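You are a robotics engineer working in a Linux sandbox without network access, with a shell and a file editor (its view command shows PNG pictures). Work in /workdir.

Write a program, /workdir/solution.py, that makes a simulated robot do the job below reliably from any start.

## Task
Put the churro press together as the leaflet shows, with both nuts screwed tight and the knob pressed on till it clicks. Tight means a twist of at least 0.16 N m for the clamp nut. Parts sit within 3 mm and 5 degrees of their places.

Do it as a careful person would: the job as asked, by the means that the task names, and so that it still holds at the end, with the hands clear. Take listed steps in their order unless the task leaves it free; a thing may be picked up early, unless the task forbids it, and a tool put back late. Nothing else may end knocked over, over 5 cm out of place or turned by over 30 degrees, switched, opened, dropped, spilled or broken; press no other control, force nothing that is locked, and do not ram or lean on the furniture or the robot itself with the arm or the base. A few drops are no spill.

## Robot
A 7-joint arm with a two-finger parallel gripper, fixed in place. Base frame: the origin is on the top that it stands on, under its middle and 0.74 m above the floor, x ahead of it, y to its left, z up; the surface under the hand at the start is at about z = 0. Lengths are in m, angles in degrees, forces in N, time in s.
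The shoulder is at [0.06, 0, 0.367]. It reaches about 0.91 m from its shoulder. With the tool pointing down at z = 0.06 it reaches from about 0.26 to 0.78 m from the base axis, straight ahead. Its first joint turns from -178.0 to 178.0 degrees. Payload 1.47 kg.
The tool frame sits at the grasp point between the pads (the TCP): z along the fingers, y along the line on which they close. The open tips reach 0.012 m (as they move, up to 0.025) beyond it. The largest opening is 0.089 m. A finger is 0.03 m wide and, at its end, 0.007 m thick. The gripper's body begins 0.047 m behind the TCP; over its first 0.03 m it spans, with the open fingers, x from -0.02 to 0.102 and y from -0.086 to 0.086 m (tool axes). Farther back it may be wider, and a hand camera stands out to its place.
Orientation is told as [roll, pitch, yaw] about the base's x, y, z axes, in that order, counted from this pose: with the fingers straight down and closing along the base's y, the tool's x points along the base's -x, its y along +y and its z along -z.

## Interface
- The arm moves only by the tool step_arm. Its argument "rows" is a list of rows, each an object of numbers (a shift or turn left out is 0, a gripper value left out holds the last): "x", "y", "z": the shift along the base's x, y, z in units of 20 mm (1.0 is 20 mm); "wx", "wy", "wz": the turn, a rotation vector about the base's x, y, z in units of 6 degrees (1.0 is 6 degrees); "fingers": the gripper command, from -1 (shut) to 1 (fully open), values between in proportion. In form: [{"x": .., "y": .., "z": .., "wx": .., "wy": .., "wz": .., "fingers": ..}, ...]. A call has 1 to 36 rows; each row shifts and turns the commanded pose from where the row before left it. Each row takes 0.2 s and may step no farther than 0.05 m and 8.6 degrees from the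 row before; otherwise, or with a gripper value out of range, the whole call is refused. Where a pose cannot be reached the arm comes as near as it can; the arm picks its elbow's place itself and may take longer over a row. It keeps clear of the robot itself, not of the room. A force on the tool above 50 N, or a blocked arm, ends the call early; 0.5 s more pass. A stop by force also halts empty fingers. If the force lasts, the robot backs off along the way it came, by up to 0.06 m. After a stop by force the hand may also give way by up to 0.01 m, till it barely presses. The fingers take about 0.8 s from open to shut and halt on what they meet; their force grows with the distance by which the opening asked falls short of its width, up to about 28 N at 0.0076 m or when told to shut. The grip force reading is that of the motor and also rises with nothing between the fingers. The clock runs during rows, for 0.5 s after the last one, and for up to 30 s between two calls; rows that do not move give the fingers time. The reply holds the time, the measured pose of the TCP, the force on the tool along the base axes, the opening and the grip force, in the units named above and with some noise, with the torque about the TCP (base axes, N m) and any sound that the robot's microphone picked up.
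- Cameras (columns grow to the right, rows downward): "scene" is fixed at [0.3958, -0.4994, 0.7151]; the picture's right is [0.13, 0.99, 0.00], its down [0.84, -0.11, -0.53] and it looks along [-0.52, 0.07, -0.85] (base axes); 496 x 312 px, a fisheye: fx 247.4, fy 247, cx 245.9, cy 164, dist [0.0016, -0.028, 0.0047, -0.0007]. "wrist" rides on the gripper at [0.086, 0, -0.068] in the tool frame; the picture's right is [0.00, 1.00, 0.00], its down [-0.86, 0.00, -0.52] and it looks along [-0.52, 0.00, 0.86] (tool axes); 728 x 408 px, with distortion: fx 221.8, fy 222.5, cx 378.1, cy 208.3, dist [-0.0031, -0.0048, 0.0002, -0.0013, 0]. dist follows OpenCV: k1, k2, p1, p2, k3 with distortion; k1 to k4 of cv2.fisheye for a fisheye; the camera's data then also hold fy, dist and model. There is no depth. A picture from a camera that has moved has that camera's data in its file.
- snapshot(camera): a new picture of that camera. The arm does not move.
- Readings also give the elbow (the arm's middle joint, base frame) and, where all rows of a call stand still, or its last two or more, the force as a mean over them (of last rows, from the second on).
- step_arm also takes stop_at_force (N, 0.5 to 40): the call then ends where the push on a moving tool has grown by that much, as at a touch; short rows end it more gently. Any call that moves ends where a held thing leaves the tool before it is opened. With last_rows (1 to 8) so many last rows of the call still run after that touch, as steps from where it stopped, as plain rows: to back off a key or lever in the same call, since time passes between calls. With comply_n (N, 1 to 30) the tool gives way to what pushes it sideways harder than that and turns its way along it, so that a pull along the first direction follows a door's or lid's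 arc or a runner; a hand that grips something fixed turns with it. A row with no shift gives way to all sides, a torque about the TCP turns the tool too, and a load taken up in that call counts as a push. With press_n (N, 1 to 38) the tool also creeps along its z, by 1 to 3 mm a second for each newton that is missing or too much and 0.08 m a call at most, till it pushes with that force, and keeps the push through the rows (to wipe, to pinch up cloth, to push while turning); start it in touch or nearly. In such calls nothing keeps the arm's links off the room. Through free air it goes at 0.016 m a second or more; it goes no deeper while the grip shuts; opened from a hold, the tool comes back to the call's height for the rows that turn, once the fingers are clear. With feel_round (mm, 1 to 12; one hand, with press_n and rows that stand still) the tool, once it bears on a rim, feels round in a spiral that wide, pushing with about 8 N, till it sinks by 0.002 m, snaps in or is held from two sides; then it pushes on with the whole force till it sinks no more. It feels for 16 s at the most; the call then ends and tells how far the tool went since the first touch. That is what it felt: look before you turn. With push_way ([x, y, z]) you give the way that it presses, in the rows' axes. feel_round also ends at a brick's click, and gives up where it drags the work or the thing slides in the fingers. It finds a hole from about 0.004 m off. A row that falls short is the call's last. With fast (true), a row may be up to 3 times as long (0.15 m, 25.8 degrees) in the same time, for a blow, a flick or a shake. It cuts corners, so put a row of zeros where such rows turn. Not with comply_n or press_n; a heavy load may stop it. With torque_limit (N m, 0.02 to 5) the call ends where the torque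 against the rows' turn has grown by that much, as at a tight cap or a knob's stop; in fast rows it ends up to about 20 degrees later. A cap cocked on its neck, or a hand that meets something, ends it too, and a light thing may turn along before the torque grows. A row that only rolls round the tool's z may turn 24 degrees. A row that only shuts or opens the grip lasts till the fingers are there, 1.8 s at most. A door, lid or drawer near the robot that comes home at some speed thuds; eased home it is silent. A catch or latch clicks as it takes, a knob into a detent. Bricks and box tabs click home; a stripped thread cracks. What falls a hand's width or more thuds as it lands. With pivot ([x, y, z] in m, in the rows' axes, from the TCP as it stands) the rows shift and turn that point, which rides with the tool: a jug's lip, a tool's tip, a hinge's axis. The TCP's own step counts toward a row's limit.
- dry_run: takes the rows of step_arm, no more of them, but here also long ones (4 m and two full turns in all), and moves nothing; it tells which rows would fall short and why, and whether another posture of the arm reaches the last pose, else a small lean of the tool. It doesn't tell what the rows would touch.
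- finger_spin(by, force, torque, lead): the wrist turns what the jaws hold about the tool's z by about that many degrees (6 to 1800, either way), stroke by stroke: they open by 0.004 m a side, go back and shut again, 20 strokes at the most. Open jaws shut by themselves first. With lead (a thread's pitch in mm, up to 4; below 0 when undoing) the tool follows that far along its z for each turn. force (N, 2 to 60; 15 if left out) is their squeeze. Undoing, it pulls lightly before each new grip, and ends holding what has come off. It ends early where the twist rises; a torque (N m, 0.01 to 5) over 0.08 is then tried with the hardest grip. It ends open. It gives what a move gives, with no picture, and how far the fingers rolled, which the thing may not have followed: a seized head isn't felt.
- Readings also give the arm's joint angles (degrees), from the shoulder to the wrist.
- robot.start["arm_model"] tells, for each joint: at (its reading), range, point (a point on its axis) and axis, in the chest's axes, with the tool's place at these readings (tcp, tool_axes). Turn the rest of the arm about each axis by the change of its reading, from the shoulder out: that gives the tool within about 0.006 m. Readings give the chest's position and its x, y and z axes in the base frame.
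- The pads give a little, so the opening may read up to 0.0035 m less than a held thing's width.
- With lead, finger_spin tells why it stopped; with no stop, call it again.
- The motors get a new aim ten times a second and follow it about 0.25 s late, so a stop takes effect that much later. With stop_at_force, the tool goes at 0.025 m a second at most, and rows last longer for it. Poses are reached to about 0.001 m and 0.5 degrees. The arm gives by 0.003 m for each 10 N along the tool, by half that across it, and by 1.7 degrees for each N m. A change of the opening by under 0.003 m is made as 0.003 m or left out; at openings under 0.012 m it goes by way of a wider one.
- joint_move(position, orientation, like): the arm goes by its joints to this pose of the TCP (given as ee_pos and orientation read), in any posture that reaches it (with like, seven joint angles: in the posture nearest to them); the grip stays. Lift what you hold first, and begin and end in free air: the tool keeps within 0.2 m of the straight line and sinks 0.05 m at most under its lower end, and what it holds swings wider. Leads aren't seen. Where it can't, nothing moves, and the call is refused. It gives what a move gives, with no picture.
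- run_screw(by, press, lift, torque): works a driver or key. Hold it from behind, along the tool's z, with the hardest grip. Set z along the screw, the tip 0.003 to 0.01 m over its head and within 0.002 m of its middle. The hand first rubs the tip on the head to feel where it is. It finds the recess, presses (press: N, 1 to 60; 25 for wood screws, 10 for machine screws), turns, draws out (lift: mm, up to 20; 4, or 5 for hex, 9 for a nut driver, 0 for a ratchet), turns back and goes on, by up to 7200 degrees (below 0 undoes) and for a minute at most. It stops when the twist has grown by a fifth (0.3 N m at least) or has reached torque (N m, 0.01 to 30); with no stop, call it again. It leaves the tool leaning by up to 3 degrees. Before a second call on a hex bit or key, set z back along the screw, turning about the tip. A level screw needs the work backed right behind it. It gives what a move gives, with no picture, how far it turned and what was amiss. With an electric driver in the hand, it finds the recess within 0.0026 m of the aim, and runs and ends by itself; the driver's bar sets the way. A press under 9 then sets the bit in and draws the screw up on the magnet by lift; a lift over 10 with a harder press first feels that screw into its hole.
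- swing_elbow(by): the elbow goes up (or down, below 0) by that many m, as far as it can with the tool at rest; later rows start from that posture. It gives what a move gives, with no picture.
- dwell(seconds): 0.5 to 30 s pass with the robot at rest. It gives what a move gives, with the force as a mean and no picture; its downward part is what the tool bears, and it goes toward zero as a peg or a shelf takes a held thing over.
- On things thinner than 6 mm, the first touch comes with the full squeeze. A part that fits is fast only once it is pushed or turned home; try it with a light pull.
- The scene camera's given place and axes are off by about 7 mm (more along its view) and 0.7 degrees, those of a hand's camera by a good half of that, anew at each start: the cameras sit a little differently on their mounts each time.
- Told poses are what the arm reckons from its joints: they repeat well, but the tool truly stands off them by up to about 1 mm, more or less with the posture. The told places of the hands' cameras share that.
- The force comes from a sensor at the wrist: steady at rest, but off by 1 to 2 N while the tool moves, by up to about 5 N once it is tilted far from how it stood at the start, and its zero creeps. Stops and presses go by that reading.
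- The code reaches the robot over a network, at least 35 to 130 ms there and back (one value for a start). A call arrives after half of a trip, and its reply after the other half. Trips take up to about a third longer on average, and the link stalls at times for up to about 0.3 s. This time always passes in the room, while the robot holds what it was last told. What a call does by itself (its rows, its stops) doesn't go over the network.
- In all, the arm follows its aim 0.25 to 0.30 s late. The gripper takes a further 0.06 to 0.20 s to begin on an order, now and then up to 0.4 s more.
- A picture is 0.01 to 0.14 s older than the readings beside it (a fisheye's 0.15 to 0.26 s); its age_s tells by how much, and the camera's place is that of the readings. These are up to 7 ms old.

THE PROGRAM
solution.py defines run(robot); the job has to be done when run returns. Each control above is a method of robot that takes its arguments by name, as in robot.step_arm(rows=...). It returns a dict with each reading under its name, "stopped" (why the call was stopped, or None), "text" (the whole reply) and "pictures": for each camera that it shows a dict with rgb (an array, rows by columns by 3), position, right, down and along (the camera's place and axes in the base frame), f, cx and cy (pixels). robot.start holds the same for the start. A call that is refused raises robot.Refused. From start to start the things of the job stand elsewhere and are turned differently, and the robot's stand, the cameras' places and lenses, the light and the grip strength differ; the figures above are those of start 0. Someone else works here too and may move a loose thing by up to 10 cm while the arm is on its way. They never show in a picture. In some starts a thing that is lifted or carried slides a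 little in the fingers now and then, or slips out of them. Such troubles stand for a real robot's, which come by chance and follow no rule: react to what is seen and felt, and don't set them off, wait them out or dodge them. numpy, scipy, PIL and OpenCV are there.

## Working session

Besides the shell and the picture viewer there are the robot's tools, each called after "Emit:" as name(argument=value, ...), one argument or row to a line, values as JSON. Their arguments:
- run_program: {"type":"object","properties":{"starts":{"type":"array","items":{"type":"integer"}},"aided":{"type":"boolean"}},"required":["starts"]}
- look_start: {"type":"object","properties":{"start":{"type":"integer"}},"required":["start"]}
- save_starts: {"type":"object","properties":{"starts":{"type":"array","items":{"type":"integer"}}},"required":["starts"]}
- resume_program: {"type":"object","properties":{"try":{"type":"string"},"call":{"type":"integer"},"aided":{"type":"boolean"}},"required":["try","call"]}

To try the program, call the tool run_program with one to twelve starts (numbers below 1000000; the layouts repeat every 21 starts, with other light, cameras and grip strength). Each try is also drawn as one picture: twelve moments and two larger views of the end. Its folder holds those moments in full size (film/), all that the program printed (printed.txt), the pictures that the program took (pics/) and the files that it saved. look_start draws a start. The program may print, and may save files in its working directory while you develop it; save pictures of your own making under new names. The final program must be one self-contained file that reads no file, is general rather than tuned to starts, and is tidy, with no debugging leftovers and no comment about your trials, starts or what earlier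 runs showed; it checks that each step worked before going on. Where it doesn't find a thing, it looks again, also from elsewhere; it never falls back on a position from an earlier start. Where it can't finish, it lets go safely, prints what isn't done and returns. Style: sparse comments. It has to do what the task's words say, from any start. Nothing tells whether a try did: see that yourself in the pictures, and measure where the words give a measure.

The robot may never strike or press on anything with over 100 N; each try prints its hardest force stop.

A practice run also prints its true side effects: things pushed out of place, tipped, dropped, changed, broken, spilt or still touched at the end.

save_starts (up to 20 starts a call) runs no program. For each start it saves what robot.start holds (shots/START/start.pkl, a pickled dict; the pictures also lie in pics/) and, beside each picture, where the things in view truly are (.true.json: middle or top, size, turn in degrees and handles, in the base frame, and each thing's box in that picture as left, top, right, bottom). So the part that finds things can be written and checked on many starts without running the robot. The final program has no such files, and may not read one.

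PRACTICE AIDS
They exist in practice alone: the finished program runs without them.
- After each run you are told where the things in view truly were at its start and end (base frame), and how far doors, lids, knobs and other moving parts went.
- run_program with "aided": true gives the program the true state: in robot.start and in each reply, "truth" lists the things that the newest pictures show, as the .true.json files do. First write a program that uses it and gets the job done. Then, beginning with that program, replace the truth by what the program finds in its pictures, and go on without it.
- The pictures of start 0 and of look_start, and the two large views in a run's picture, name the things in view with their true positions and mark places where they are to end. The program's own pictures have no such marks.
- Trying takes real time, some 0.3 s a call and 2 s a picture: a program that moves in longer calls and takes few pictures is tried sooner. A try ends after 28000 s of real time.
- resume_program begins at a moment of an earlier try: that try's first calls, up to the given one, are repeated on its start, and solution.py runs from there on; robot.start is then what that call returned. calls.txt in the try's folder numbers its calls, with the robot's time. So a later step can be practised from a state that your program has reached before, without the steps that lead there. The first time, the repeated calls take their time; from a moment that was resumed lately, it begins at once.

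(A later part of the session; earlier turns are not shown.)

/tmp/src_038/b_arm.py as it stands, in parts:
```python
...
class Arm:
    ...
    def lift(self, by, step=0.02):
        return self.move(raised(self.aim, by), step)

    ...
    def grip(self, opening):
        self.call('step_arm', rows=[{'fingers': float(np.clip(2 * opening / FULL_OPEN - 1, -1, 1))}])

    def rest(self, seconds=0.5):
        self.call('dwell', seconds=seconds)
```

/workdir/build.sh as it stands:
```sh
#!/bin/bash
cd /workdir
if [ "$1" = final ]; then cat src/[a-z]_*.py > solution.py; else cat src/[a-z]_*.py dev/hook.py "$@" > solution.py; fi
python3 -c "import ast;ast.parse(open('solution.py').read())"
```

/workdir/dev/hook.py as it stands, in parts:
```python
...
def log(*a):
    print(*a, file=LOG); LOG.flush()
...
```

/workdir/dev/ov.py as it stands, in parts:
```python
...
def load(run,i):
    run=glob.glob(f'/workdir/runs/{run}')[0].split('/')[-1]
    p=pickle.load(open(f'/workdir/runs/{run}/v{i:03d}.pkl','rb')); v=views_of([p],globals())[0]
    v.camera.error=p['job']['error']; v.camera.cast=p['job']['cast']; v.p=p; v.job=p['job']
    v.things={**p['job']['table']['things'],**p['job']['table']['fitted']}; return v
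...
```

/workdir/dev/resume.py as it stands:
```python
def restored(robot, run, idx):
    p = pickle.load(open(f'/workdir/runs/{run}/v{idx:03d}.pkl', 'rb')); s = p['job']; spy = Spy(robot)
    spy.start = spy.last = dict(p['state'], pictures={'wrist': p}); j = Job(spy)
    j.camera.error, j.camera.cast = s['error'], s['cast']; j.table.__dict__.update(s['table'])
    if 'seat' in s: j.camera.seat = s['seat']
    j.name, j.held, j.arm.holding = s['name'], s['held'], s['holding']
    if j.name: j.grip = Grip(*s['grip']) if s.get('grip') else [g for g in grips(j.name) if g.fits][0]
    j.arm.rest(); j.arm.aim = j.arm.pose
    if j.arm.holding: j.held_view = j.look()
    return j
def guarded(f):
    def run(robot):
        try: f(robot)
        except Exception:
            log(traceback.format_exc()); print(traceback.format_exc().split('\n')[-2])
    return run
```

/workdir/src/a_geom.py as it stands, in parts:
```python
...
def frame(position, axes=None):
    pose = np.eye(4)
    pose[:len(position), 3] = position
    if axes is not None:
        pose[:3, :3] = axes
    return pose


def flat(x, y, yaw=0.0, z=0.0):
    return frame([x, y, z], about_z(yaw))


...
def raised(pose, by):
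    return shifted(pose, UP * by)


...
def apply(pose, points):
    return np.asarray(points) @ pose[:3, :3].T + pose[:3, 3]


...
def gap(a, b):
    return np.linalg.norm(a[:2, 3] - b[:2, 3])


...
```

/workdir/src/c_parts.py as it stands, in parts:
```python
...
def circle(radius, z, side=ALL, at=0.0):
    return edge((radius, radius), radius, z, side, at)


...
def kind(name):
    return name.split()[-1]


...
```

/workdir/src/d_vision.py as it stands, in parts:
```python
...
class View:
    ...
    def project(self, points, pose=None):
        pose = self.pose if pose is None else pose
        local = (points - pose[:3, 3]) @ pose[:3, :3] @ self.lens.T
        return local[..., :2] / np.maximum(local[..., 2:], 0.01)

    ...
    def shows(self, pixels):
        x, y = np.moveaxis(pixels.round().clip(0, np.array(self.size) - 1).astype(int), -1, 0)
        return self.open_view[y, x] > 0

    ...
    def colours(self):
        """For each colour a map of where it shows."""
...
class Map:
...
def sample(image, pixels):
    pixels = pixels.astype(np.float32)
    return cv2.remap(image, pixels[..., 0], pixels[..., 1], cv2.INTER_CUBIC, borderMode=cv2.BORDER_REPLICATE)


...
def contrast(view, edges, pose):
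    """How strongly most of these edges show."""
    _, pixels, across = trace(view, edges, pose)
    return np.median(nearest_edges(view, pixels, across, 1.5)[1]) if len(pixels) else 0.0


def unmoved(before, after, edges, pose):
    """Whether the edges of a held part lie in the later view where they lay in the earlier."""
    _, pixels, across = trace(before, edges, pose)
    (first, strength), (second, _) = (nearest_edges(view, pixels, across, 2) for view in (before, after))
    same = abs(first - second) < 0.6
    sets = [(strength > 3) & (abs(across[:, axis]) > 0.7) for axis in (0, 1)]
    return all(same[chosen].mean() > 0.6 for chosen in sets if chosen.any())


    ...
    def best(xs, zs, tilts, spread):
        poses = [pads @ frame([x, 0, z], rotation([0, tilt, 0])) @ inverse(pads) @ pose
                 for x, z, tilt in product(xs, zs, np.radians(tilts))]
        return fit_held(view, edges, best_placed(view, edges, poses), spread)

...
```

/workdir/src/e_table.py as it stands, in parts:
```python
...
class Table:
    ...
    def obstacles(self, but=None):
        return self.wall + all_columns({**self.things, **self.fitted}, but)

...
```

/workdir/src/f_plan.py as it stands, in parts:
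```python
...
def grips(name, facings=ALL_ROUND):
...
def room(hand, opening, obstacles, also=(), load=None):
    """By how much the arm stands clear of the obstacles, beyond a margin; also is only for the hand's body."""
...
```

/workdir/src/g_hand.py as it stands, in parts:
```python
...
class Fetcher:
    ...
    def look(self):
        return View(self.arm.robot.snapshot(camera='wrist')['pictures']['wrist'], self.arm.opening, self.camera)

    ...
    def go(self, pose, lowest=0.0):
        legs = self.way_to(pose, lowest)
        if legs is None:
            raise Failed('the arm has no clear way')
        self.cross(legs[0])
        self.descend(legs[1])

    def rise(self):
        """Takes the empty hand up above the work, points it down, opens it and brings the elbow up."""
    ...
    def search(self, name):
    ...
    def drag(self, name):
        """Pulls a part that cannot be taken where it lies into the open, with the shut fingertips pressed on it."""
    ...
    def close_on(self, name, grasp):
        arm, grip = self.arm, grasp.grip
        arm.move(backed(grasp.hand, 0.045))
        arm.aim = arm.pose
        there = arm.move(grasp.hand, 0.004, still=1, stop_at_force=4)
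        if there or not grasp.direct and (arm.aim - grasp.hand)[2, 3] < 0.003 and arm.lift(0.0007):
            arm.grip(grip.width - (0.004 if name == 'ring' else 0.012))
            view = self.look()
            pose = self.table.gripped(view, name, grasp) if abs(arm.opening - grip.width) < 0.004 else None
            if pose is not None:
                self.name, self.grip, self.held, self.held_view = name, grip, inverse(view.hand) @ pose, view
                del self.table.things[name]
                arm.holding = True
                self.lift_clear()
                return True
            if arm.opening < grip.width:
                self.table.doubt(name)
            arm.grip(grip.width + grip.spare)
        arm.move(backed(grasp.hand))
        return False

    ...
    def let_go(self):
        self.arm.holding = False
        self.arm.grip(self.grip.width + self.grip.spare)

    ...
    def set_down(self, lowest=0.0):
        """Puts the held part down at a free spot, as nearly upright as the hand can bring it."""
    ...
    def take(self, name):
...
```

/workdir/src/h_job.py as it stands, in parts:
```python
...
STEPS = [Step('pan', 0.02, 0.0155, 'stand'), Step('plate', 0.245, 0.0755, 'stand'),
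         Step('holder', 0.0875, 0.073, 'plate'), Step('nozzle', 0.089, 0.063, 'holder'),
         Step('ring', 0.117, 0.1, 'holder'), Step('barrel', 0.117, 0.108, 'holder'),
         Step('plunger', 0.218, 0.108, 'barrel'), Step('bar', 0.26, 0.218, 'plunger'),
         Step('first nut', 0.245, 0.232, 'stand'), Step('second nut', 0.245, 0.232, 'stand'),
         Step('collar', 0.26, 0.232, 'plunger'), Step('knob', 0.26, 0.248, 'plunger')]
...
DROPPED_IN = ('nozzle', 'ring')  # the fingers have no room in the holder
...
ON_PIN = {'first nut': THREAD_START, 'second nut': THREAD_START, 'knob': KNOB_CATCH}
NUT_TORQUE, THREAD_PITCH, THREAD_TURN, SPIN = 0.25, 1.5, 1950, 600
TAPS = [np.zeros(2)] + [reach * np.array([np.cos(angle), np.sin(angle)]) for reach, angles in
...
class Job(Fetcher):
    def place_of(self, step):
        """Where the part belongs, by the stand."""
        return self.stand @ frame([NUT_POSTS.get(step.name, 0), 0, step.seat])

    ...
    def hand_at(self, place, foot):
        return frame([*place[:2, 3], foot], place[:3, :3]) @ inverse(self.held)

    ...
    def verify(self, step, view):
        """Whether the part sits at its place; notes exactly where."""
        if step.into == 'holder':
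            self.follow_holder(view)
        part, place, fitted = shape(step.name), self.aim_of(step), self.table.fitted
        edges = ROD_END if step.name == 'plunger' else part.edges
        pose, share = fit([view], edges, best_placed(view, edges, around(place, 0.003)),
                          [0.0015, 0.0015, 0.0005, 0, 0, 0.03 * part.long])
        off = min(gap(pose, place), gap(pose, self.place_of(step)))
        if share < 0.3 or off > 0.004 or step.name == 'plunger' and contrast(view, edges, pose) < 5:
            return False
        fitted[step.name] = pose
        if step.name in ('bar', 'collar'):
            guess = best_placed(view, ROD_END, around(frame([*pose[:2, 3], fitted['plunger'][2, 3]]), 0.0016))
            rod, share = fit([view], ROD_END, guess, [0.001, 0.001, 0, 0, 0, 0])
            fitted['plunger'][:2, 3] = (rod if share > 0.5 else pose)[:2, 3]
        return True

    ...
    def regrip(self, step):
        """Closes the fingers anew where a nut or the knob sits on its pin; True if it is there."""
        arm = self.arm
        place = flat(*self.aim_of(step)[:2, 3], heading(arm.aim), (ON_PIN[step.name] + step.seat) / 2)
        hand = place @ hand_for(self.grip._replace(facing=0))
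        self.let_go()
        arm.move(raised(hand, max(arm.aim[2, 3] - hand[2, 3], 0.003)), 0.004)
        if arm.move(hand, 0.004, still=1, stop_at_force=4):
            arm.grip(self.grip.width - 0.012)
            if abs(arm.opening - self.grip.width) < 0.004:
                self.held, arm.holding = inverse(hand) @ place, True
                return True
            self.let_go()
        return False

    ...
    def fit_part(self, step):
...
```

```bash
cd /workdir && ./L 040_start206 '> fit_part plunger' 200 190 | grep -v -E 'joint|dry|  fit|picture' | head -110
```

```text
> fit_part plunger
> take plunger
> hover_over plunger ()
   #225 step_ 10 t 379.5 [0.7965, -0.0336, 0.2807] [-0.1, 9.9, 177.5] F [0.3, 0.2, -0.1] M [-0.03, 0.05, -0.01] op 0.0632 0.0 
   #227 step_ 1 t 380.9 [0.7965, -0.0331, 0.2803] [-0.1, 9.9, 177.5] F [-0.1, 0.0, -0.2] M [0.0, -0.01, -0.01] op 0.0207 0.1 
   #228 step_ 3 6 t 384.6 [0.7969, -0.0334, 0.2105] [-0.1, 9.8, 177.5] F [0.0, 0.1, -0.1] M [-0.02, 0.0, -0.01] op 0.0207 0.0 
> locate (v48 v49) plunger
< locate <805.4 -32.6 0.0 h-0.0 t0.0>
< hover_over (<806.4 -32.7 151.4 h177.4 t170.0> False)
> close_on plunger (<806.4 -32.7 151.4 h177.4 t170.0> False)
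   #230 step_ 1 t 385.5 [0.7989, -0.0326, 0.196] [-0.1, 9.9, 177.5] F [0.0, 0.0, -0.2] M [0.0, -0.01, 0.0] op 0.0207 0.1 
   #231 step_ 13 4 t 388.7 [0.8057, -0.0318, 0.1517] [0.4, 9.8, 177.5] F [0.1, 0.2, -0.1] M [-0.04, 0.02, -0.02] op 0.0207 0.1 
   #232 step_ 1 t 390.0 [0.8057, -0.0319, 0.1515] [0.4, 9.8, 177.5] F [0.1, 0.4, 0.0] M [-0.04, 0.01, -0.02] op 0.0099 27.5 
   #234 step_ 5 t 391.6 [0.8052, -0.0321, 0.1883] [0.4, 9.7, 177.5] F [-0.3, 0.4, -0.7] M [-0.07, -0.04, -0.02] op 0.0 22.3 ['stop 5: the held thing left the tool']
! close_on Failed the part slipped out of the fingers
! take Failed the part slipped out of the fingers
> mend plunger
   #235 dwell 1 t 393.2 [0.8051, -0.0321, 0.1883] [0.4, 9.8, 177.5] F [0.2, 0.4, -0.4] M [-0.05, 0.02, -0.02] op 0.0 22.4 
< mend False
> take plunger
> hover_over plunger ()
> search plunger
   #236 step_ 5 t 395.0 [0.8053, -0.0322, 0.2385] [0.4, 9.8, 177.6] F [0.1, 0.2, -0.1] M [-0.03, 0.01, -0.02] op 0.0 22.3 
   #237 step_ 9 t 397.4 [0.7055, -0.0282, 0.4203] [0.1, -0.2, 177.5] F [-0.1, 0.4, 0.1] M [-0.05, 0.01, -0.01] op 0.0 22.3 
   #238 step_ 1 t 399.1 [0.7055, -0.0281, 0.4201] [0.1, -0.2, 177.5] F [0.1, 0.3, -0.2] M [-0.04, 0.02, -0.02] op 0.0887 0.0 
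> survey 14
   #239 step_ 11 t 402.0 [0.3863, -0.1568, 0.4198] [-0.2, 0.1, 169.9] F [0.3, 0.4, 0.0] M [-0.06, 0.06, -0.01] op 0.0887 0.1 
   #240 step_ 5 t 403.6 [0.2573, -0.2758, 0.4192] [0.0, -0.2, 159.9] F [0.2, 0.3, -0.2] M [-0.02, 0.04, -0.01] op 0.0887 0.1 
   #242 step_ 4 t 406.4 [0.1943, -0.3014, 0.4196] [-0.1, 0.0, 155.9] F [0.0, 0.2, -0.3] M [-0.03, 0.0, -0.01] op 0.0887 0.2 
   #244 step_ 7 t 408.5 [0.3146, -0.2825, 0.4207] [23.6, 23.8, 178.9] F [-0.1, 0.2, -0.2] M [-0.04, -0.02, -0.01] op 0.0887 0.1 
   #245 step_ 2 t 409.5 [0.3143, -0.2827, 0.4202] [23.5, 23.8, 178.9] F [-0.3, 0.3, -0.3] M [-0.05, -0.05, 0.0] op 0.0887 0.0 
   #247 step_ 6 t 411.5 [0.43, -0.09, 0.4203] [23.6, 23.7, -146.6] F [0.4, -0.7, 0.2] M [0.08, 0.06, 0.04] op 0.0887 0.0 
   #248 step_ 3 t 412.7 [0.4365, -0.0524, 0.42] [23.4, 23.8, -141.2] F [0.0, 0.1, -0.3] M [-0.02, -0.02, -0.02] op 0.0887 0.2 
   #250 step_ 8 t 415.0 [0.3802, 0.0804, 0.4196] [0.3, -0.1, -124.0] F [0.3, 0.1, -0.2] M [-0.01, 0.04, -0.01] op 0.0887 0.0 
   #252 step_ 2 t 417.3 [0.3801, 0.08, 0.4201] [0.2, -0.1, -124.1] F [0.0, 0.0, -0.3] M [0.01, 0.01, -0.01] op 0.0887 0.1 
   #254 step_ 8 t 419.6 [0.3675, 0.2232, 0.4202] [23.3, 23.7, -97.3] F [0.5, -0.2, -0.5] M [0.05, 0.03, 0.02] op 0.0887 0.1 
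   #255 step_ 2 t 420.7 [0.3676, 0.2231, 0.4202] [23.3, 23.8, -97.3] F [0.5, -0.1, -0.3] M [0.02, 0.04, 0.01] op 0.0887 0.2 
   #257 step_ 6 t 422.7 [0.1878, 0.3575, 0.4202] [23.8, 23.8, -62.4] F [0.4, 0.0, 0.0] M [0.0, 0.05, 0.01] op 0.0887 0.1 
   #259 step_ 3 t 425.1 [0.1515, 0.3685, 0.42] [23.7, 24.0, -57.0] F [0.2, 0.0, -0.2] M [0.02, 0.01, 0.0] op 0.0887 0.1 
   #261 step_ 7 t 427.2 [0.0367, 0.3291, 0.42] [0.1, 0.2, -44.0] F [0.1, 0.3, -0.5] M [-0.04, 0.02, -0.01] op 0.0887 0.2 
   #262 step_ 2 t 428.3 [0.0368, 0.3291, 0.42] [0.0, 0.2, -44.1] F [0.0, 0.2, -0.5] M [-0.02, 0.0, -0.01] op 0.0887 0.1 
< survey (v51 v52 v53 v54 v55 v56 v57)
< search True
   #265 step_ 6 t 435.8 [0.2242, 0.3292, 0.3754] [-0.1, 0.2, -88.0] F [0.3, 0.0, -0.2] M [-0.01, 0.04, -0.01] op 0.0887 0.0 
   #266 step_ 6 t 438.5 [0.4001, 0.2218, 0.3319] [-0.1, -0.1, -131.2] F [0.3, 0.1, -0.3] M [-0.02, 0.05, -0.01] op 0.0887 0.0 
   #268 step_ 6 t 442.6 [0.5033, 0.0193, 0.2875] [0.2, 0.0, -175.3] F [0.5, 0.2, -0.7] M [-0.03, 0.07, -0.01] op 0.0887 0.0 
   #270 step_ 9 t 446.3 [0.7985, -0.0341, 0.2799] [-0.1, 10.0, 177.4] F [0.2, 0.5, 0.4] M [-0.08, 0.04, -0.03] op 0.0887 0.0 
   #273 step_ 1 t 449.1 [0.7986, -0.0343, 0.2803] [-0.1, 10.1, 177.4] F [0.3, 0.1, -0.2] M [-0.01, 0.04, -0.02] op 0.0207 0.0 
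   #274 step_ 3 6 t 452.7 [0.7983, -0.0335, 0.2105] [-0.1, 10.1, 177.4] F [0.1, -0.1, -0.3] M [0.0, 0.01, -0.01] op 0.0207 0.0 
> locate (v58 v59) plunger
< locate <807.0 -32.6 0.0 h-0.0 t0.0>
< hover_over (<808.0 -32.6 151.4 h177.4 t170.0> False)
> close_on plunger (<808.0 -32.6 151.4 h177.4 t170.0> False)
   #276 step_ 1 t 453.8 [0.7996, -0.032, 0.1952] [-0.1, 10.0, 177.5] F [0.2, 0.0, -0.6] M [0.0, 0.02, -0.01] op 0.0207 0.0 
   #277 step_ 13 4 t 457.0 [0.8083, -0.0336, 0.152] [-0.1, 10.1, 177.4] F [0.3, 0.0, -0.2] M [0.0, 0.04, -0.01] op 0.0207 0.2 
   #278 step_ 1 t 458.3 [0.8083, -0.0335, 0.152] [-0.1, 10.1, 177.4] F [0.4, 0.2, -0.3] M [0.0, 0.06, -0.02] op 0.0099 27.8 
   #280 step_ 5 t 460.0 [0.8084, -0.0339, 0.1973] [-0.1, 10.0, 177.4] F [0.4, 0.3, -1.0] M [-0.04, 0.05, -0.02] op 0.0099 28.0 
< close_on True <-27.8 -0.4 149.4 h177.4 t169.9>
> set_down
> spot_for_held 0
< spot_for_held (<721.0 -117.5 152.0 h169.9 t169.9> ((<808.0 -32.6 196.4 h177.4 t170.0> <808.0 -32.6 220.0 h177.4 t170.0> <808
   #283 step_ 6 t 461.7 [0.7551, -0.0895, 0.2216] [-0.2, 10.5, 172.4] F [0.2, 0.4, 0.2] M [-0.06, 0.04, -0.03] op 0.0 22.6 ['stop 5: the held thing left the tool']
! set_down Failed the part slipped out of the fingers
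! take Failed the part slipped out of the fingers
> mend plunger
   #284 dwell 1 t 463.3 [0.755, -0.0896, 0.2216] [-0.2, 10.5, 172.4] F [0.1, 0.1, -0.5] M [-0.01, 0.02, -0.02] op 0.0 22.2 
< mend False
> take plunger
> hover_over plunger ()
> search plunger
   #285 step_ 5 t 464.9 [0.7545, -0.0895, 0.2716] [-0.2, 10.5, 172.4] F [0.1, 0.1, -0.5] M [-0.01, 0.0, -0.02] op 0.0 22.3 
   #286 step_ 7 t 466.9 [0.699, -0.083, 0.4204] [-0.1, 0.0, 172.4] F [0.3, 0.0, -0.3] M [0.01, 0.06, -0.02] op 0.0 23.1 
   #287 step_ 1 t 468.8 [0.699, -0.0829, 0.4201] [-0.1, -0.1, 172.4] F [0.3, 0.1, -0.5] M [0.0, 0.05, -0.01] op 0.0887 0.0 
> survey 14
   #288 step_ 11 t 471.8 [0.3687, -0.1844, 0.4197] [-0.2, 0.2, 165.8] F [0.4, -0.1, -0.6] M [0.02, 0.07, -0.02] op 0.0887 0.0 
   #290 step_ 5 t 474.6 [0.2266, -0.2906, 0.4199] [0.0, 0.0, 157.8] F [0.3, 0.0, -0.7] M [0.01, 0.05, -0.02] op 0.0887 0.0 
   #292 step_ 3 t 477.1 [0.1941, -0.301, 0.4196] [0.0, 0.0, 156.2] F [0.3, -0.1, -0.5] M [0.03, 0.05, -0.01] op 0.0887 0.1 
   #294 step_ 7 t 479.2 [0.314, -0.2826, 0.4199] [23.6, 23.7, 178.8] F [0.1, 0.0, -0.7] M [-0.04, -0.01, -0.02] op 0.0887 0.2 
   #295 step_ 2 t 480.2 [0.314, -0.2826, 0.4198] [23.6, 23.8, 178.8] F [0.0, 0.1, -0.7] M [-0.06, -0.03, -0.02] op 0.0887 0.1 
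   #297 step_ 6 t 482.2 [0.4293, -0.0894, 0.4201] [23.5, 23.7, -146.6] F [0.0, -0.3, -0.7] M [0.02, -0.06, 0.01] op 0.0887 0.1 
   #299 step_ 3 t 484.5 [0.4359, -0.0526, 0.42] [23.4, 23.9, -141.1] F [0.1, -0.2, -0.2] M [0.02, 0.0, -0.01] op 0.0887 0.1 
   #301 step_ 8 t 486.9 [0.3796, 0.0796, 0.4202] [0.2, 0.1, -123.9] F [0.3, 0.3, -0.8] M [-0.05, 0.05, -0.01] op 0.0887 0.1 
   #302 step_ 2 t 487.9 [0.3798, 0.0793, 0.4199] [0.2, 0.1, -123.9] F [0.1, 0.2, -0.7] M [-0.03, 0.03, -0.02] op 0.0887 0.1 
   #304 step_ 8 t 490.4 [0.3674, 0.2231, 0.4204] [23.4, 23.7, -97.3] F [0.1, -0.2, -0.2] M [0.04, 0.01, 0.0] op 0.0887 0.0 
   #306 step_ 2 t 492.6 [0.3674, 0.2232, 0.4203] [23.4, 23.7, -97.3] F [0.0, -0.2, -0.6] M [0.05, -0.03, 0.0] op 0.0887 0.1 
   #308 step_ 6 t 494.7 [0.1874, 0.3575, 0.4204] [23.6, 23.6, -62.6] F [0.4, 0.0, -0.4] M [0.04, 0.05, 0.02] op 0.0887 0.1 
   #309 step_ 3 t 495.9 [0.1515, 0.3686, 0.4199] [23.5, 23.7, -57.2] F [0.3, -0.1, -0.2] M [0.04, 0.04, 0.0] op 0.0887 0.0 
   #311 step_ 7 t 498.0 [0.0363, 0.329, 0.4199] [0.2, -0.1, -43.8] F [0.4, -0.2, -0.6] M [0.03, 0.07, -0.02] op 0.0887 0.1 
   #313 step_ 2 t 500.3 [0.0366, 0.3294, 0.4202] [0.1, 0.0, -43.9] F [0.0, 0.2, -0.6] M [-0.03, 0.0, -0.02] op 0.0887 0.0 
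< survey (v61 v62 v63 v64 v65 v66 v67)
< search True
> drag plunger
! drag Failed there is no room to take the plunger
! hover_over Failed there is no room to take the plunger
! take Failed there is no room to take the plunger
> mend plunger
   #315 dwell 1 t 506.6 [0.0366, 0.3294, 0.4201] [0.1, 0.0, -43.9] F [-0.1, 0.1, -0.5] M [-0.01, -0.01, -0.01] op 0.0887 0.0 
> follow_stand
   #316 step_ 1 t 507.4 [0.0366, 0.3294, 0.4201] [0.1, 0.0, -43.9] F [0.0, 0.2, -0.6] M [-0.01, 0.01, -0.02] op 0.0887 0.1 
   #317 step_ 2 t 508.5 [0.0366, 0.3294, 0.4201] [0.1, 0.0, -43.9] F [0.1, 0.0, -0.5] M [0.01, 0.02, -0.01] op 0.0887 0.1 
   #318 step_ 1 t 509.3 [0.0366, 0.3294, 0.4201] [0.1, 0.0, -43.9] F [0.0, 0.0, -0.5] M [0.01, 0.01, -0.02] op 0.0887 0.1 
   #319 step_ 10 t 512.0 [0.203, 0.3331, 0.3928] [-0.1, 0.0, -120.4] F [0.0, -0.1, -0.3] M [0.02, 0.01, -0.02] op 0.0887 0.0 
   #320 step_ 10 t 514.6 [0.3653, 0.2521, 0.3659] [0.0, -0.2, 163.6] F [0.4, -0.4, -0.4] M [0.04, 0.07, -0.02] op 0.0887 0.1 
   #321 step_ 10 t 517.2 [0.4787, 0.0922, 0.3391] [0.0, -0.3, 87.9] F [0.1, 0.0, -0.7] M [-0.01, 0.03, -0.02] op 0.0887 0.0 
   #323 step_ 10 t 521.1 [0.5057, -0.118, 0.3125] [0.1, -0.1, 11.5] F [0.5, -0.1, -0.4] M [0.01, 0.08, -0.02] op 0.0887 0.0 
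   #324 step_ 2 t 522.1 [0.5027, -0.1395, 0.3096] [0.1, 0.0, 4.0] F [0.1, -0.2, -0.7] M [0.03, 0.03, -0.02] op 0.0887 0.0 
   #326 step_ 2 6 t 524.2 [0.5028, -0.1393, 0.3098] [0.0, -0.1, 4.1] F [0.0, -0.3, -0.7] M [0.04, 0.01, -0.02] op 0.0887 0.0 
   #328 step_ 12 t 527.4 [0.5028, -0.1396, 0.3104] [-0.3, -0.2, 84.1] F [0.3, 0.0, -0.5] M [0.0, 0.04, -0.01] op 0.0887 0.0 
   #329 step_ 2 6 t 528.4 [0.5028, -0.1396, 0.3104] [-0.3, -0.2, 84.0] F [0.1, -0.1, -0.4] M [0.02, 0.02, -0.01] op 0.0887 0.1 
   #331 step_ 14 t 531.9 [0.5025, -0.1395, 0.3097] [-0.2, 0.0, -175.9] F [0.4, 0.1, -0.5] M [-0.01, 0.06, -0.01] op 0.0887 0.0 
```

```bash
cd /workdir && python3 - <<'E'
p='src/h_job.py'; s=open(p).read()
old=s[s.index("        off = min(gap(pose, place), gap(pose, self.place_of(step)))"):s.index("        fitted[step.name] = pose")]
new='''        off = min(gap(pose, place), gap(pose, self.place_of(step)))
        if step.name in DROPPED_IN:  # their edges are hard to tell from the holder's
            there = colour_share(view, part.colour, apply(pose, circle(0.0215, part.height)[:, :3])) > 0.4
        else:
            there = contrast(view, edges, pose) > LEAST_CONTRAST.get(kind(step.name), 3.8)
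        if share < 0.3 or off > 0.004 or not there:
            return False
'''
s=s.replace(old,new)
s=s.replace("NUT_TORQUE, THREAD_PITCH","LEAST_CONTRAST = {'plunger': 5.5, 'nut': 2.5}\nNUT_TORQUE, THREAD_PITCH",1)
open(p,'w').write(s)
p='src/d_vision.py'; s=open(p).read()
s=s.replace('''def unmoved(before''','''def colour_share(view, colour, points):
    pixels = view.project(points)
    shown = view.shows(pixels)
    return (sample(view.colours[colour], pixels[None])[0] / 255 * shown).sum() / max(shown.sum(), 1)


def unmoved(before''')
open(p,'w').write(s)
p='src/b_arm.py'; s=open(p).read()
s=s.replace('''    def rest(self''','''    def grips(self, width):
        return abs(self.opening - width) < 0.004 and self.reading['finger_force'] > 5

    def rest(self''')
open(p,'w').write(s)
p='src/g_hand.py'; s=open(p).read()
s=s.replace("if abs(arm.opening - grip.width) < 0.004 else None","if arm.grips(grip.width) else None")
open(p,'w').write(s)
p='src/h_job.py'; s=open(p).read()
s=s.replace("if abs(arm.opening - self.grip.width) < 0.004:","if arm.grips(self.grip.width):")
open(p,'w').write(s)
E
for n in pan plate; do grep -h -A8 "> close_on $n" runs/039*/log.txt runs/04*/log.txt | grep -B1 'picture' | grep step_ | awk '{for(i=1;i<=NF;i++) if($i=="op") printf "%s/%s ", $(i+1),$(i+2)}'; echo; done
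cd dev; cat > t37.py <<'E'
import glob,re,os,pickle,numpy as np
N={'pan':'drip pan','plate':'bridge plate','holder':'nozzle holder','nozzle':'star nozzle','ring':'seal ring','barrel':'dough barrel','plunger':'dough plunger','bar':'guide bar','collar':'stop collar','knob':'palm knob','nut':'clamp nut'}
for d in sorted(glob.glob('/workdir/runs/0[234]*')):
    if not os.path.exists(d+'/log.txt') or int(os.path.basename(d)[:3])<27: continue
    L=open(d+'/log.txt').read().split('\n'); part=None; last=0; grabt=0; prev=None
    for i,l in enumerate(L):
        if l.startswith('> fit_part'): part=l.split()[-1]
        m=re.search(r'picture v(\d+)',l)
        if m: last=int(m[1])
        m=re.search(r' t ([\d.]+) \[([^\]]*)\]',l)
        if 'left the tool' in l:
            at=np.array(eval(m[2])); res=None
            try:
                p=pickle.load(open(d+'/v%03d.pkl'%last,'rb')); held=p['job']['held']
            except: continue
            for k in range(last+1,last+12):
                if not os.path.exists(d+'/v%03d.pkl'%k): break
                T=[t for t in pickle.load(open(d+'/v%03d.pkl'%k,'rb'))['truth'] or [] if t['name']==N[part]]
                if T: res=min(T,key=lambda t:np.linalg.norm(at[:2]-t['centre'][:2]))
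            print(os.path.basename(d).ljust(13),part.ljust(7),'z %.3f'%at[2],'moved %.3f'%np.linalg.norm(at[:2]-prev[:2]),res and 'went %.3f z %.3f tilt %s'%(np.linalg.norm(at[:2]-res['centre'][:2]),res['centre'][2],res.get('tilt')),'OK' if 'put together' in open(d+'/printed.txt').read() else 'FAIL')
        if m: prev=np.array(eval(m[2]))
E
python3 t37.py
```

```text
0.0029/25.2 0.0026/25.2 0.0028/24.9 0.0027/24.8 0.0029/24.8 0.0027/24.8 0.0029/24.3 0.0029/24.5 0.0029/25.1 0.0027/25.2 0.0027/25.1 0.0027/25.0 0.0027/25.1 0.0027/24.8 0.0027/25.0 0.0028/25.1 0.0029/24.7 0.0029/24.6 0.0029/24.9 0.0029/25.2 
0.0084/28.1 0.0079/27.4 0.0541/28.0 0.0079/27.5 0.0541/27.2 0.008/27.5 0.008/27.7 0.0079/27.9 0.054/27.9 0.008/28.1 0.0079/28.4 0.0084/27.9 0.008/28.0 0.0084/27.5 0.0079/27.9 0.008/28.0 0.0541/27.5 0.0541/27.9 0.0082/28.3 0.009/27.6 0.0082/28.0 0.0082/28.0 0.008/27.4 0.008/28.4 0.0538/28.1 0.0538/28.0 0.0082/28.0 0.0084/27.9 0.0084/27.5 0.008/28.1 0.054/27.8 0.0081/27.9 0.0079/28.0 0.0539/28.4 0.0081/28.3 0.008/27.7 
028_start22   pan     z 0.126 moved 0.001 went 0.026 z 0.024 tilt 0 FAIL
028_start22   bar     z 0.196 moved 0.001 went 0.075 z 0.007 tilt 0 FAIL
028_start22   knob    z 0.083 moved 0.000 went 0.063 z 0.017 tilt 180 FAIL
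028_start22   knob    z 0.133 moved 0.000 went 0.415 z -0.720 tilt 58 FAIL
028_start22   knob    z 0.292 moved 0.229 went 0.598 z -0.720 tilt 58 FAIL
028_start32   bar     z 0.330 moved 0.065 went 0.236 z 0.291 tilt 180 OK
028_start32   collar  z 0.073 moved 0.001 went 0.299 z 0.293 tilt 0 OK
028_start33   pan     z 0.330 moved 0.096 went 0.262 z 0.053 tilt 0 OK
029_start34   bar     z 0.311 moved 0.047 went 0.222 z 0.292 tilt 0 FAIL
029_start36   ring    z 0.219 moved 0.262 went 0.145 z 0.146 tilt 0 OK
029_start38   plate   z 0.158 moved 0.116 went 0.015 z 0.016 tilt 24 OK
029_start38   plate   z 0.102 moved 0.011 went 0.153 z 0.276 tilt 0 OK
029_start41   holder  z 0.122 moved 0.155 went 0.345 z 0.134 tilt 0 OK
029_start41   barrel  z 0.151 moved 0.000 went 0.198 z 0.197 tilt 0 OK
031_start34   plate   z 0.125 moved 0.002 went 0.022 z 0.081 tilt 0 OK
031_start36   plate   z 0.071 moved 0.001 went 0.465 z 0.276 tilt 0 OK
031_start36   knob    z 0.112 moved 0.124 went 0.227 z 0.020 tilt 58 OK
031_start46   ring    z 0.190 moved 0.181 went 0.032 z 0.145 tilt 0 OK
032_start52   pan     z 0.221 moved 0.163 went 0.027 z 0.024 tilt 0 OK
032_start55   nozzle  z 0.092 moved 0.000 went 0.158 z 0.131 tilt 0 OK
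032_start55   collar  z 0.125 moved 0.038 went 0.173 z 0.290 tilt 0 OK
032_start59   pan     z 0.225 moved 0.005 went 0.195 z 0.053 tilt 0 OK
038_start100  ring    z 0.175 moved 0.001 went 0.000 z 0.104 tilt 0 OK
038_start119  holder  z 0.120 moved 0.135 went 0.224 z 0.135 tilt 0 OK
038_start119  collar  z 0.135 moved 0.037 went 0.028 z 0.006 tilt 0 OK
038_start121  plate   z 0.319 moved 0.141 went 0.211 z 0.284 tilt 175 FAIL
038_start121  plunger z 0.404 moved 0.069 went 0.084 z 0.021 tilt 91 FAIL
038_start146  bar     z 0.132 moved 0.119 went 0.246 z 0.292 tilt 0 OK
038_start157  knob    z 0.171 moved 0.036 went 0.077 z 0.017 tilt 180 OK
038_start157  knob    z 0.085 moved 0.000 went 0.055 z 0.020 tilt 58 OK
039_start121  ring    z 0.221 moved 0.100 went 0.034 z 0.004 tilt 180 OK
039_start121  ring    z 0.067 moved 0.001 went 0.148 z 0.146 tilt 180 OK
039_start200  pan     z 0.154 moved 0.001 went 0.027 z 0.024 tilt 0 OK
039_start200  barrel  z 0.180 moved 0.039 went 0.140 z 0.026 tilt 90 OK
039_start201  holder  z 0.091 moved 0.000 went 0.310 z 0.134 tilt 0 OK
040_start121  knob    z 0.115 moved 0.037 went 0.132 z 0.020 tilt 58 OK
040_start204  plate   z 0.073 moved 0.020 went 0.145 z 0.006 tilt 0 OK
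040_start206  plunger z 0.188 moved 0.001 went 0.131 z 0.014 tilt 97 FAIL
040_start206  plunger z 0.222 moved 0.077 went 0.189 z 0.014 tilt 97 FAIL
040_start208  plate   z 0.163 moved 0.033 went 0.044 z 0.006 tilt 0 OK
040_start208  plunger z 0.193 moved 0.001 went 0.236 z 0.319 tilt 0 OK
040_start209  collar  z 0.072 moved 0.000 went 0.032 z 0.006 tilt 0 OK
```

```bash
cd /workdir && sed -i "s/return abs(self.opening - width) < 0.004 and/return abs(self.opening - width) < min(0.004, width \/ 2) and/" src/b_arm.py && grep -n -E '> fit_part|picture v0(1[0-2]|2[6-9]|3[0-4])' runs/040_start203/log.txt | head -40; grep -n snapshot runs/040_start203/calls.txt | sed -n '10,14p;26,36p'; cat dev/mv.py
```

```text
50:> fit_part pan
58:   #51 picture v010
61:   #54 picture v011
71:   #58 picture v012
110:> fit_part plate
172:> fit_part holder
218:   #138 picture v026
229:   #145 picture v027
234:> fit_part nozzle
244:   #153 picture v028
247:   #156 picture v029
259:   #160 picture v030
276:   #170 picture v031
291:   #179 picture v032
297:> fit_part ring
306:   #186 picture v033
309:   #189 picture v034
356:> fit_part barrel
423:> fit_part plunger
477:> fit_part bar
542:> fit_part first nut
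608:> fit_part second nut
684:> fit_part collar
746:> fit_part knob
45:45 73.0 s snapshot
51:51 89.8 s snapshot
54:54 99.9 s snapshot
58:58 105.4 s snapshot
67:67 126.0 s snapshot
135:135 248.1 s snapshot
138:138 253.8 s snapshot
145:145 259.9 s snapshot
153:153 269.1 s snapshot
156:156 278.3 s snapshot
160:160 283.7 s snapshot
170:170 303.2 s snapshot
179:179 312.1 s snapshot
186:186 321.9 s snapshot
189:189 331.5 s snapshot
193:193 337.2 s snapshot
# mv.py run : when did things move, by truth
import sys,pickle,glob,numpy as np
run=glob.glob('/workdir/runs/'+sys.argv[1])[0]; last={}
for f in sorted(glob.glob(run+'/v*.pkl')):
    p=pickle.load(open(f,'rb')); seen={}
    for t in p['truth'] or []:
        n=t['name']
        if n=='clamp nut': continue
        c=np.array(t['centre']); 
        if n in last and (np.linalg.norm(c-last[n][0])>0.003 or abs(t.get('tilt',0)-last[n][1])>5) and (len(sys.argv)<3 or any(a in n for a in sys.argv[2:])): print(f[-8:-4],n,last[n][0],'->',c,t['yaw'],t.get('tilt',0),'since',last[n][2],'held' if p['job']['holding'] else '')
        last[n]=(c,t.get('tilt',0),f[-8:-4])
```

```bash
cd /workdir && cat > dev/t_dump.py <<'E'
def dump(j, name, x, y, z):
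    j.take(name); step = [s for s in STEPS if s.name == name][0]
    spot = j.stand @ frame([x, y, 0]); best = None
    for turn in np.radians(np.arange(0, 360, 15)):
        hand = j.hand_at(spot @ flat(0, 0, turn), z)
        m = min(room(raised(hand, u), j.grip.width + j.grip.spare, j.table.obstacles()) for u in (0, .05, .1, .15))
        if best is None or m > best[0]: best = m, hand
    log('DUMP', name, best[0]); j.go(best[1], 0.3); j.let_go(); j.arm.rest(1); j.arm.lift(0.1); j.rise()
@guarded
def run(robot):
    j = restored(robot, '040_start203', 27); arm = j.arm
    j.verify(STEPS[2], j.look())
    for n in ('collar', 'bar'):
        j.drag(n); j.look()
    dump(j, 'nozzle', 0.0, 0.055, 0.06)
    j.fit_part(STEPS[3]); print('nozzle ok')
    dump(j, 'ring', 0.03, -0.06, 0.07)
    j.fit_part(STEPS[4]); print('ring ok')
    for n, x, y in (('collar', -0.05, 0.05), ('knob', 0.06, 0.055), ('first nut', -0.06, -0.05)):
        dump(j, n, x, y, 0.05)
        j.take(n); j.set_down(); print(n, 'retaken')
E
./build.sh dev/resume.py dev/t_dump.py
```

```text
(no output)
```

Emit:
resume_program(
  try="040_start203",
  call=145,
  aided=true,
)

```text
start 203: the program ran to its end; ended at 1354 s after 602 calls; force stops 0; side effects: none; picture: runs/041_start203/film.png
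truly, at the start (base frame, m): press stand middle [0.268, -0.135, 0.122], turned -97.0 degrees; drip pan middle [0.335, 0.065, 0.009], turned 96.0 degrees; bridge plate middle [0.199, 0.141, 0.006], turned -90.0 degrees; nozzle holder middle [0.295, 0.172, 0.022], turned -78.0 degrees; star nozzle middle [0.199, 0.288, 0.019], turned -138.0 degrees; seal ring middle [0.333, 0.271, 0.004], turned -47.0 degrees; dough barrel middle [0.189, -0.402, 0.055], turned 49.0 degrees; dough plunger middle [0.278, -0.434, 0.076], turned -180.0 degrees; guide bar middle [0.067, -0.336, 0.007], turned -71.0 degrees; stop collar middle [0.439, -0.144, 0.006], turned -85.0 degrees; clamp nut middle [0.315, 0.368, 0.008], turned -167.0 degrees; clamp nut middle [0.369, -0.297, 0.008], turned -32.0 degrees; palm knob middle [0.436, -0.369, 0.017], turned -125.0 degrees; churro press leaflet middle [0.564, 0.144, 0.133], turned -90.0 degrees; nozzle rest middle [0.405, 0.09, 0.016], turned 90.0 degrees
truly, at the end (base frame, m): press stand middle [0.268, -0.135, 0.122], turned -97.0 degrees; drip pan middle [0.268, -0.135, 0.024], turned -97.0 degrees; bridge plate middle [0.268, -0.135, 0.081], turned 83.0 degrees; nozzle holder middle [0.268, -0.134, 0.095], turned -160.0 degrees; star nozzle middle [0.268, -0.135, 0.082], turned 64.0 degrees; seal ring middle [0.268, -0.134, 0.104], turned -71.0 degrees; dough barrel middle [0.189, -0.402, 0.055], turned 49.0 degrees; dough plunger middle [0.278, -0.434, 0.076], turned -180.0 degrees; guide bar middle [0.079, -0.294, 0.007], turned -68.0 degrees; stop collar middle [0.186, -0.184, 0.013], turned -32.0 degrees; clamp nut middle [0.315, 0.368, 0.008], turned -167.0 degrees; clamp nut middle [0.369, -0.297, 0.008], turned -32.0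 degrees; palm knob middle [0.436, -0.369, 0.017], turned -125.0 degrees
nozzle ok
ring ok
<run_path>.Lost: the collar is not to be seen
```

```bash
cd /workdir && python3 dev/mv.py 041_start203; grep -E '^(>|<|!|DUMP)' runs/041_start203/log.txt | grep -v -E 'survey|check_held|lower|ease|spot_for|turn_for|> locate|> hover|> close' | cut -c1-130; ./L 041_start203 '> drag collar' 22 200
```

```text
v001 stop collar [ 0.439 -0.144  0.006] -> [ 0.478 -0.145  0.006] -85.0 0 since v000 
v002 guide bar [ 0.067 -0.336  0.007] -> [ 0.079 -0.294  0.007] -68.0 0 since v001 
v006 star nozzle [0.2   0.288 0.019] -> [ 0.213 -0.127  0.034] -21.0 0 since v005 
v016 star nozzle [ 0.213 -0.126  0.034] -> [ 0.182 -0.154  0.016] -29.0 60 since v015 
v022 star nozzle [ 0.18  -0.156  0.016] -> [ 0.028 -0.433  0.019] 6.0 0 since v021 
v025 star nozzle [ 0.029 -0.433  0.019] -> [ 0.268 -0.134  0.133] 59.0 0 since v024 held
v026 star nozzle [ 0.268 -0.134  0.133] -> [ 0.268 -0.135  0.082] 64.0 0 since v025 
v030 seal ring [0.333 0.271 0.004] -> [ 0.334 -0.113  0.019] -99.0 0 since v029 
v037 seal ring [ 0.334 -0.113  0.019] -> [ 0.344 -0.132  0.014] -70.0 27 since v036 
v040 seal ring [ 0.344 -0.132  0.014] -> [ 0.353 -0.14   0.012] -69.0 20 since v039 
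v041 seal ring [ 0.353 -0.14   0.012] -> [ 0.362 -0.146  0.004] -73.0 0 since v040 
v045 seal ring [ 0.361 -0.146  0.004] -> [ 0.484 -0.246  0.004] -77.0 0 since v044 
v047 seal ring [ 0.484 -0.246  0.004] -> [ 0.516 -0.326  0.004] -77.0 0 since v046 
v052 seal ring [ 0.517 -0.326  0.004] -> [ 0.269 -0.133  0.147] -70.0 1 since v051 held
v053 seal ring [ 0.269 -0.133  0.147] -> [ 0.268 -0.134  0.104] -71.0 0 since v052 
v057 stop collar [ 0.479 -0.145  0.006] -> [ 0.211 -0.177  0.021] -30.0 0 since v056 
v064 stop collar [ 0.211 -0.177  0.021] -> [ 0.188 -0.184  0.014] -41.0 64 since v063 
v068 stop collar [ 0.188 -0.184  0.014] -> [ 0.187 -0.184  0.014] -33.0 51 since v067 
> verify holder v0
< verify True
> drag collar
< drag None
> drag bar
< drag None
> take nozzle
< locate <199.5 288.7 0.0 h-0.0 t0.0>
< hover_over (<199.5 288.7 47.9 h-116.2 t180.0> ((0 0) 1.114 0.05 0.025 0.012 True) True)
< close_on True <-0.7 0.4 48.3 h-116.2 t179.7>
< take None
DUMP nozzle 0.010030035478341807
> fit_part nozzle
> take nozzle
> search nozzle
< search True
> drag nozzle
< drag None
< hover_over None
< locate None
< hover_over None
> drag nozzle
< drag None
< hover_over None
< hover_over None
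< locate <192.6 -143.2 9.8 h-130.0 t64.0>
< hover_over None
> drag nozzle
< drag None
< hover_over None
< locate <185.6 -139.9 9.8 h-115.0 t64.0>
< hover_over (<173.3 -166.3 39.8 h65.0 t160.0> ((0 0) 0 0.05 0.01527 0.018 False) False)
< close_on True <-17.3 0.0 41.5 h-180.0 t136.1>
> set_down
< set_down None
< locate <28.8 -432.5 0.0 h-94.9 t0.0>
< hover_over (<28.8 -432.5 47.9 h85.0 t180.0> ((0 0) -0.0006435 0.05 0.025 0.012 True) True)
< close_on True <-0.2 0.3 49.0 h179.9 t179.8>
< take None
> put_in nozzle
< put_in None
> verify nozzle v26
< verify True
< fit_part None
> take ring
< locate <333.4 271.9 0.0 h-0.0 t0.0>
< hover_over (<333.4 271.9 24.9 h-135.0 t180.0> ((0 0) 0.7854 0.05 0.002 0.012 True) True)
< close_on True <-0.6 0.3 25.2 h-135.0 t179.5>
< take None
DUMP ring 0.012542870147808407
> fit_part ring
> take ring
> search ring
< search True
> drag ring
< drag None
< hover_over None
< locate None
< hover_over None
> drag ring
< drag None
< hover_over None
< hover_over None
> drag ring
< drag None
< hover_over None
< hover_over None
< locate <362.4 -145.5 0.0 h-0.0 t0.0>
< hover_over (<361.1 -145.3 27.1 h169.2 t170.0> ((0 0) -0.1881 0.05 0.002 0.012 True) False)
< close_on True <6.3 0.2 26.3 h169.4 t170.2>
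> set_down
< set_down None
< locate <484.5 -245.3 0.0 h-4.1 t0.0>
< hover_over (<484.5 -245.3 24.9 h149.9 t180.0> ((0 0) -0.4536 0.05 0.002 0.012 True) True)
< close_on False <6.3 0.2 26.3 h169.4 t170.2>
< hover_over None
< locate <516.3 -326.5 0.0 h-4.1 t0.0>
< hover_over (<516.3 -326.5 24.9 h129.4 t180.0> ((0 0) 5.471 0.05 0.002 0.012 True) True)
< close_on True <0.3 0.2 25.5 h133.8 t179.5>
< take None
> put_in ring
< put_in None
> verify ring v53
< verify True
< fit_part None
> take collar
< locate <479.2 -145.3 0.0 h-0.0 t0.0>
< hover_over (<479.2 -145.3 26.8 h131.0 t180.0> ((0 0) 5.428 0.028 0.002 0.012 True) True)
< close_on True <0.5 0.2 28.7 h130.9 t179.9>
< take None
DUMP collar -0.0020552374400131333
> take collar
> search collar
< search True
> drag collar
< drag None
< hover_over None
< locate None
< hover_over None
> drag collar
< drag None
< hover_over None
< hover_over None
> drag collar
< drag None
< hover_over None
< hover_over None
< locate <177.5 -187.3 13.9 h15.0 t90.0>
< hover_over None
> drag collar
< drag None
< hover_over None
> drag collar
< drag None
< hover_over None
> search collar
< search False
! hover_over Lost the collar is not to be seen
! take Lost the collar is not to be seen
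<run_path>.Lost: the collar is not to be seen
> drag collar
   #4 step_ 9 t 264.3 [0.4406, -0.1439, 0.2806] [0.1, -0.2, 135.1] F [0.0, 0.0, 0.0] M [0.0, -0.01, 0.01] op 0.0707 0.1 
   #5 step_ 1 t 266.5 [0.4405, -0.1439, 0.2805] [0.0, -0.2, 135.1] F [-0.2, 0.1, -0.3] M [-0.02, -0.05, 0.01] op 0.0 22.5 
   #6 step_ 7 6 t 275.6 [0.4406, -0.1441, 0.0722] [0.0, -0.2, 135.1] F [0.4, -0.1, 0.2] M [0.0, 0.04, 0.01] op 0.0 22.8 
   #7 step_ 19 3 t 279.1 [0.4404, -0.1444, 0.0363] [0.0, -0.1, 135.1] F [0.2, -0.2, 0.4] M [0.0, 0.0, 0.0] op 0.0 22.8 ["stop 15: FORCE"]
   #8 step_ 10 5 [0, 0, -1] t 281.7 [0.4904, -0.1439, 0.0361] [0.1, -0.2, 135.1] F [-1.4, 0.3, 5.1] M [0.07, 0.01, 0.01] op 0.0 22.0 
   #9 step_ 4 t 283.1 [0.4896, -0.1438, 0.0944] [0.0, -0.2, 135.1] F [-0.2, 0.1, 0.2] M [-0.02, -0.02, 0.0] op 0.0 22.7 
   #10 step_ 5 t 284.7 [0.4899, -0.1438, 0.1447] [0.0, -0.1, 135.1] F [0.0, -0.4, -0.2] M [0.06, 0.0, 0.0] op 0.0 22.5 
   #11 step_ 9 t 287.1 [0.4908, -0.1445, 0.4205] [0.0, -0.1, 135.1] F [-0.1, -0.1, 0.1] M [0.01, -0.01, 0.01] op 0.0 22.6 
   #12 step_ 1 t 288.9 [0.4901, -0.1443, 0.4209] [0.0, 0.1, 135.1] F [0.0, -0.1, -0.1] M [0.02, -0.01, 0.0] op 0.0887 0.1 
< drag None
   #13 picture v001
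> drag bar
   #15 step_ 6 t 292.7 [0.3409, -0.3119, 0.3604] [-0.1, -0.1, 117.0] F [0.2, -0.1, 0.2] M [0.0, 0.02, 0.01] op 0.0887 0.2 
   #16 joint t 293.7 [0.3404, -0.3111, 0.3595] [0.0, -0.2, 117.1] F [-0.2, -0.2, -0.2] M [0.03, -0.04, 0.0] op 0.0887 0.1 
   #17 step_ 6 t 295.5 [0.1438, -0.3757, 0.2998] [-0.2, -0.1, 99.1] F [-0.2, 0.2, 0.0] M [-0.03, -0.03, 0.0] op 0.0887 0.1 
   #18 joint t 296.6 [0.1442, -0.3758, 0.3004] [-0.1, 0.0, 99.2] F [-0.1, 0.1, 0.0] M [-0.02, -0.01, 0.01] op 0.0887 0.1 
   #19 step_ 3 t 297.9 [0.078, -0.3732, 0.2801] [-0.1, 0.0, 92.9] F [-0.1, 0.2, 0.0] M [-0.03, -0.01, 0.01] op 0.0887 0.1 
   #20 step_ 1 t 299.5 [0.0777, -0.3733, 0.2801] [-0.1, 0.0, 93.0] F [-0.1, -0.3, 0.0] M [0.04, -0.01, 0.01] op 0.0 22.8 
   #21 step_ 7 6 t 308.8 [0.0777, -0.3738, 0.0735] [-0.1, 0.0, 92.9] F [-0.3, 0.0, 0.0] M [-0.01, -0.06, 0.02] op 0.0 22.5 
   #22 step_ 19 3 t 312.2 [0.0772, -0.3741, 0.0386] [-0.1, 0.0, 93.0] F [-0.2, -0.2, 0.1] M [-0.01, -0.03, 0.02] op 0.0 23.3 ["stop 14: FORCE"]
   #23 step_ 10 5 [0, 0, -1] t 314.8 [0.0905, -0.3274, 0.0382] [0.0, 0.2, 92.9] F [-1.0, -2.2, 3.8] M [0.02, 0.01, 0.02] op 0.0 22.1 
```

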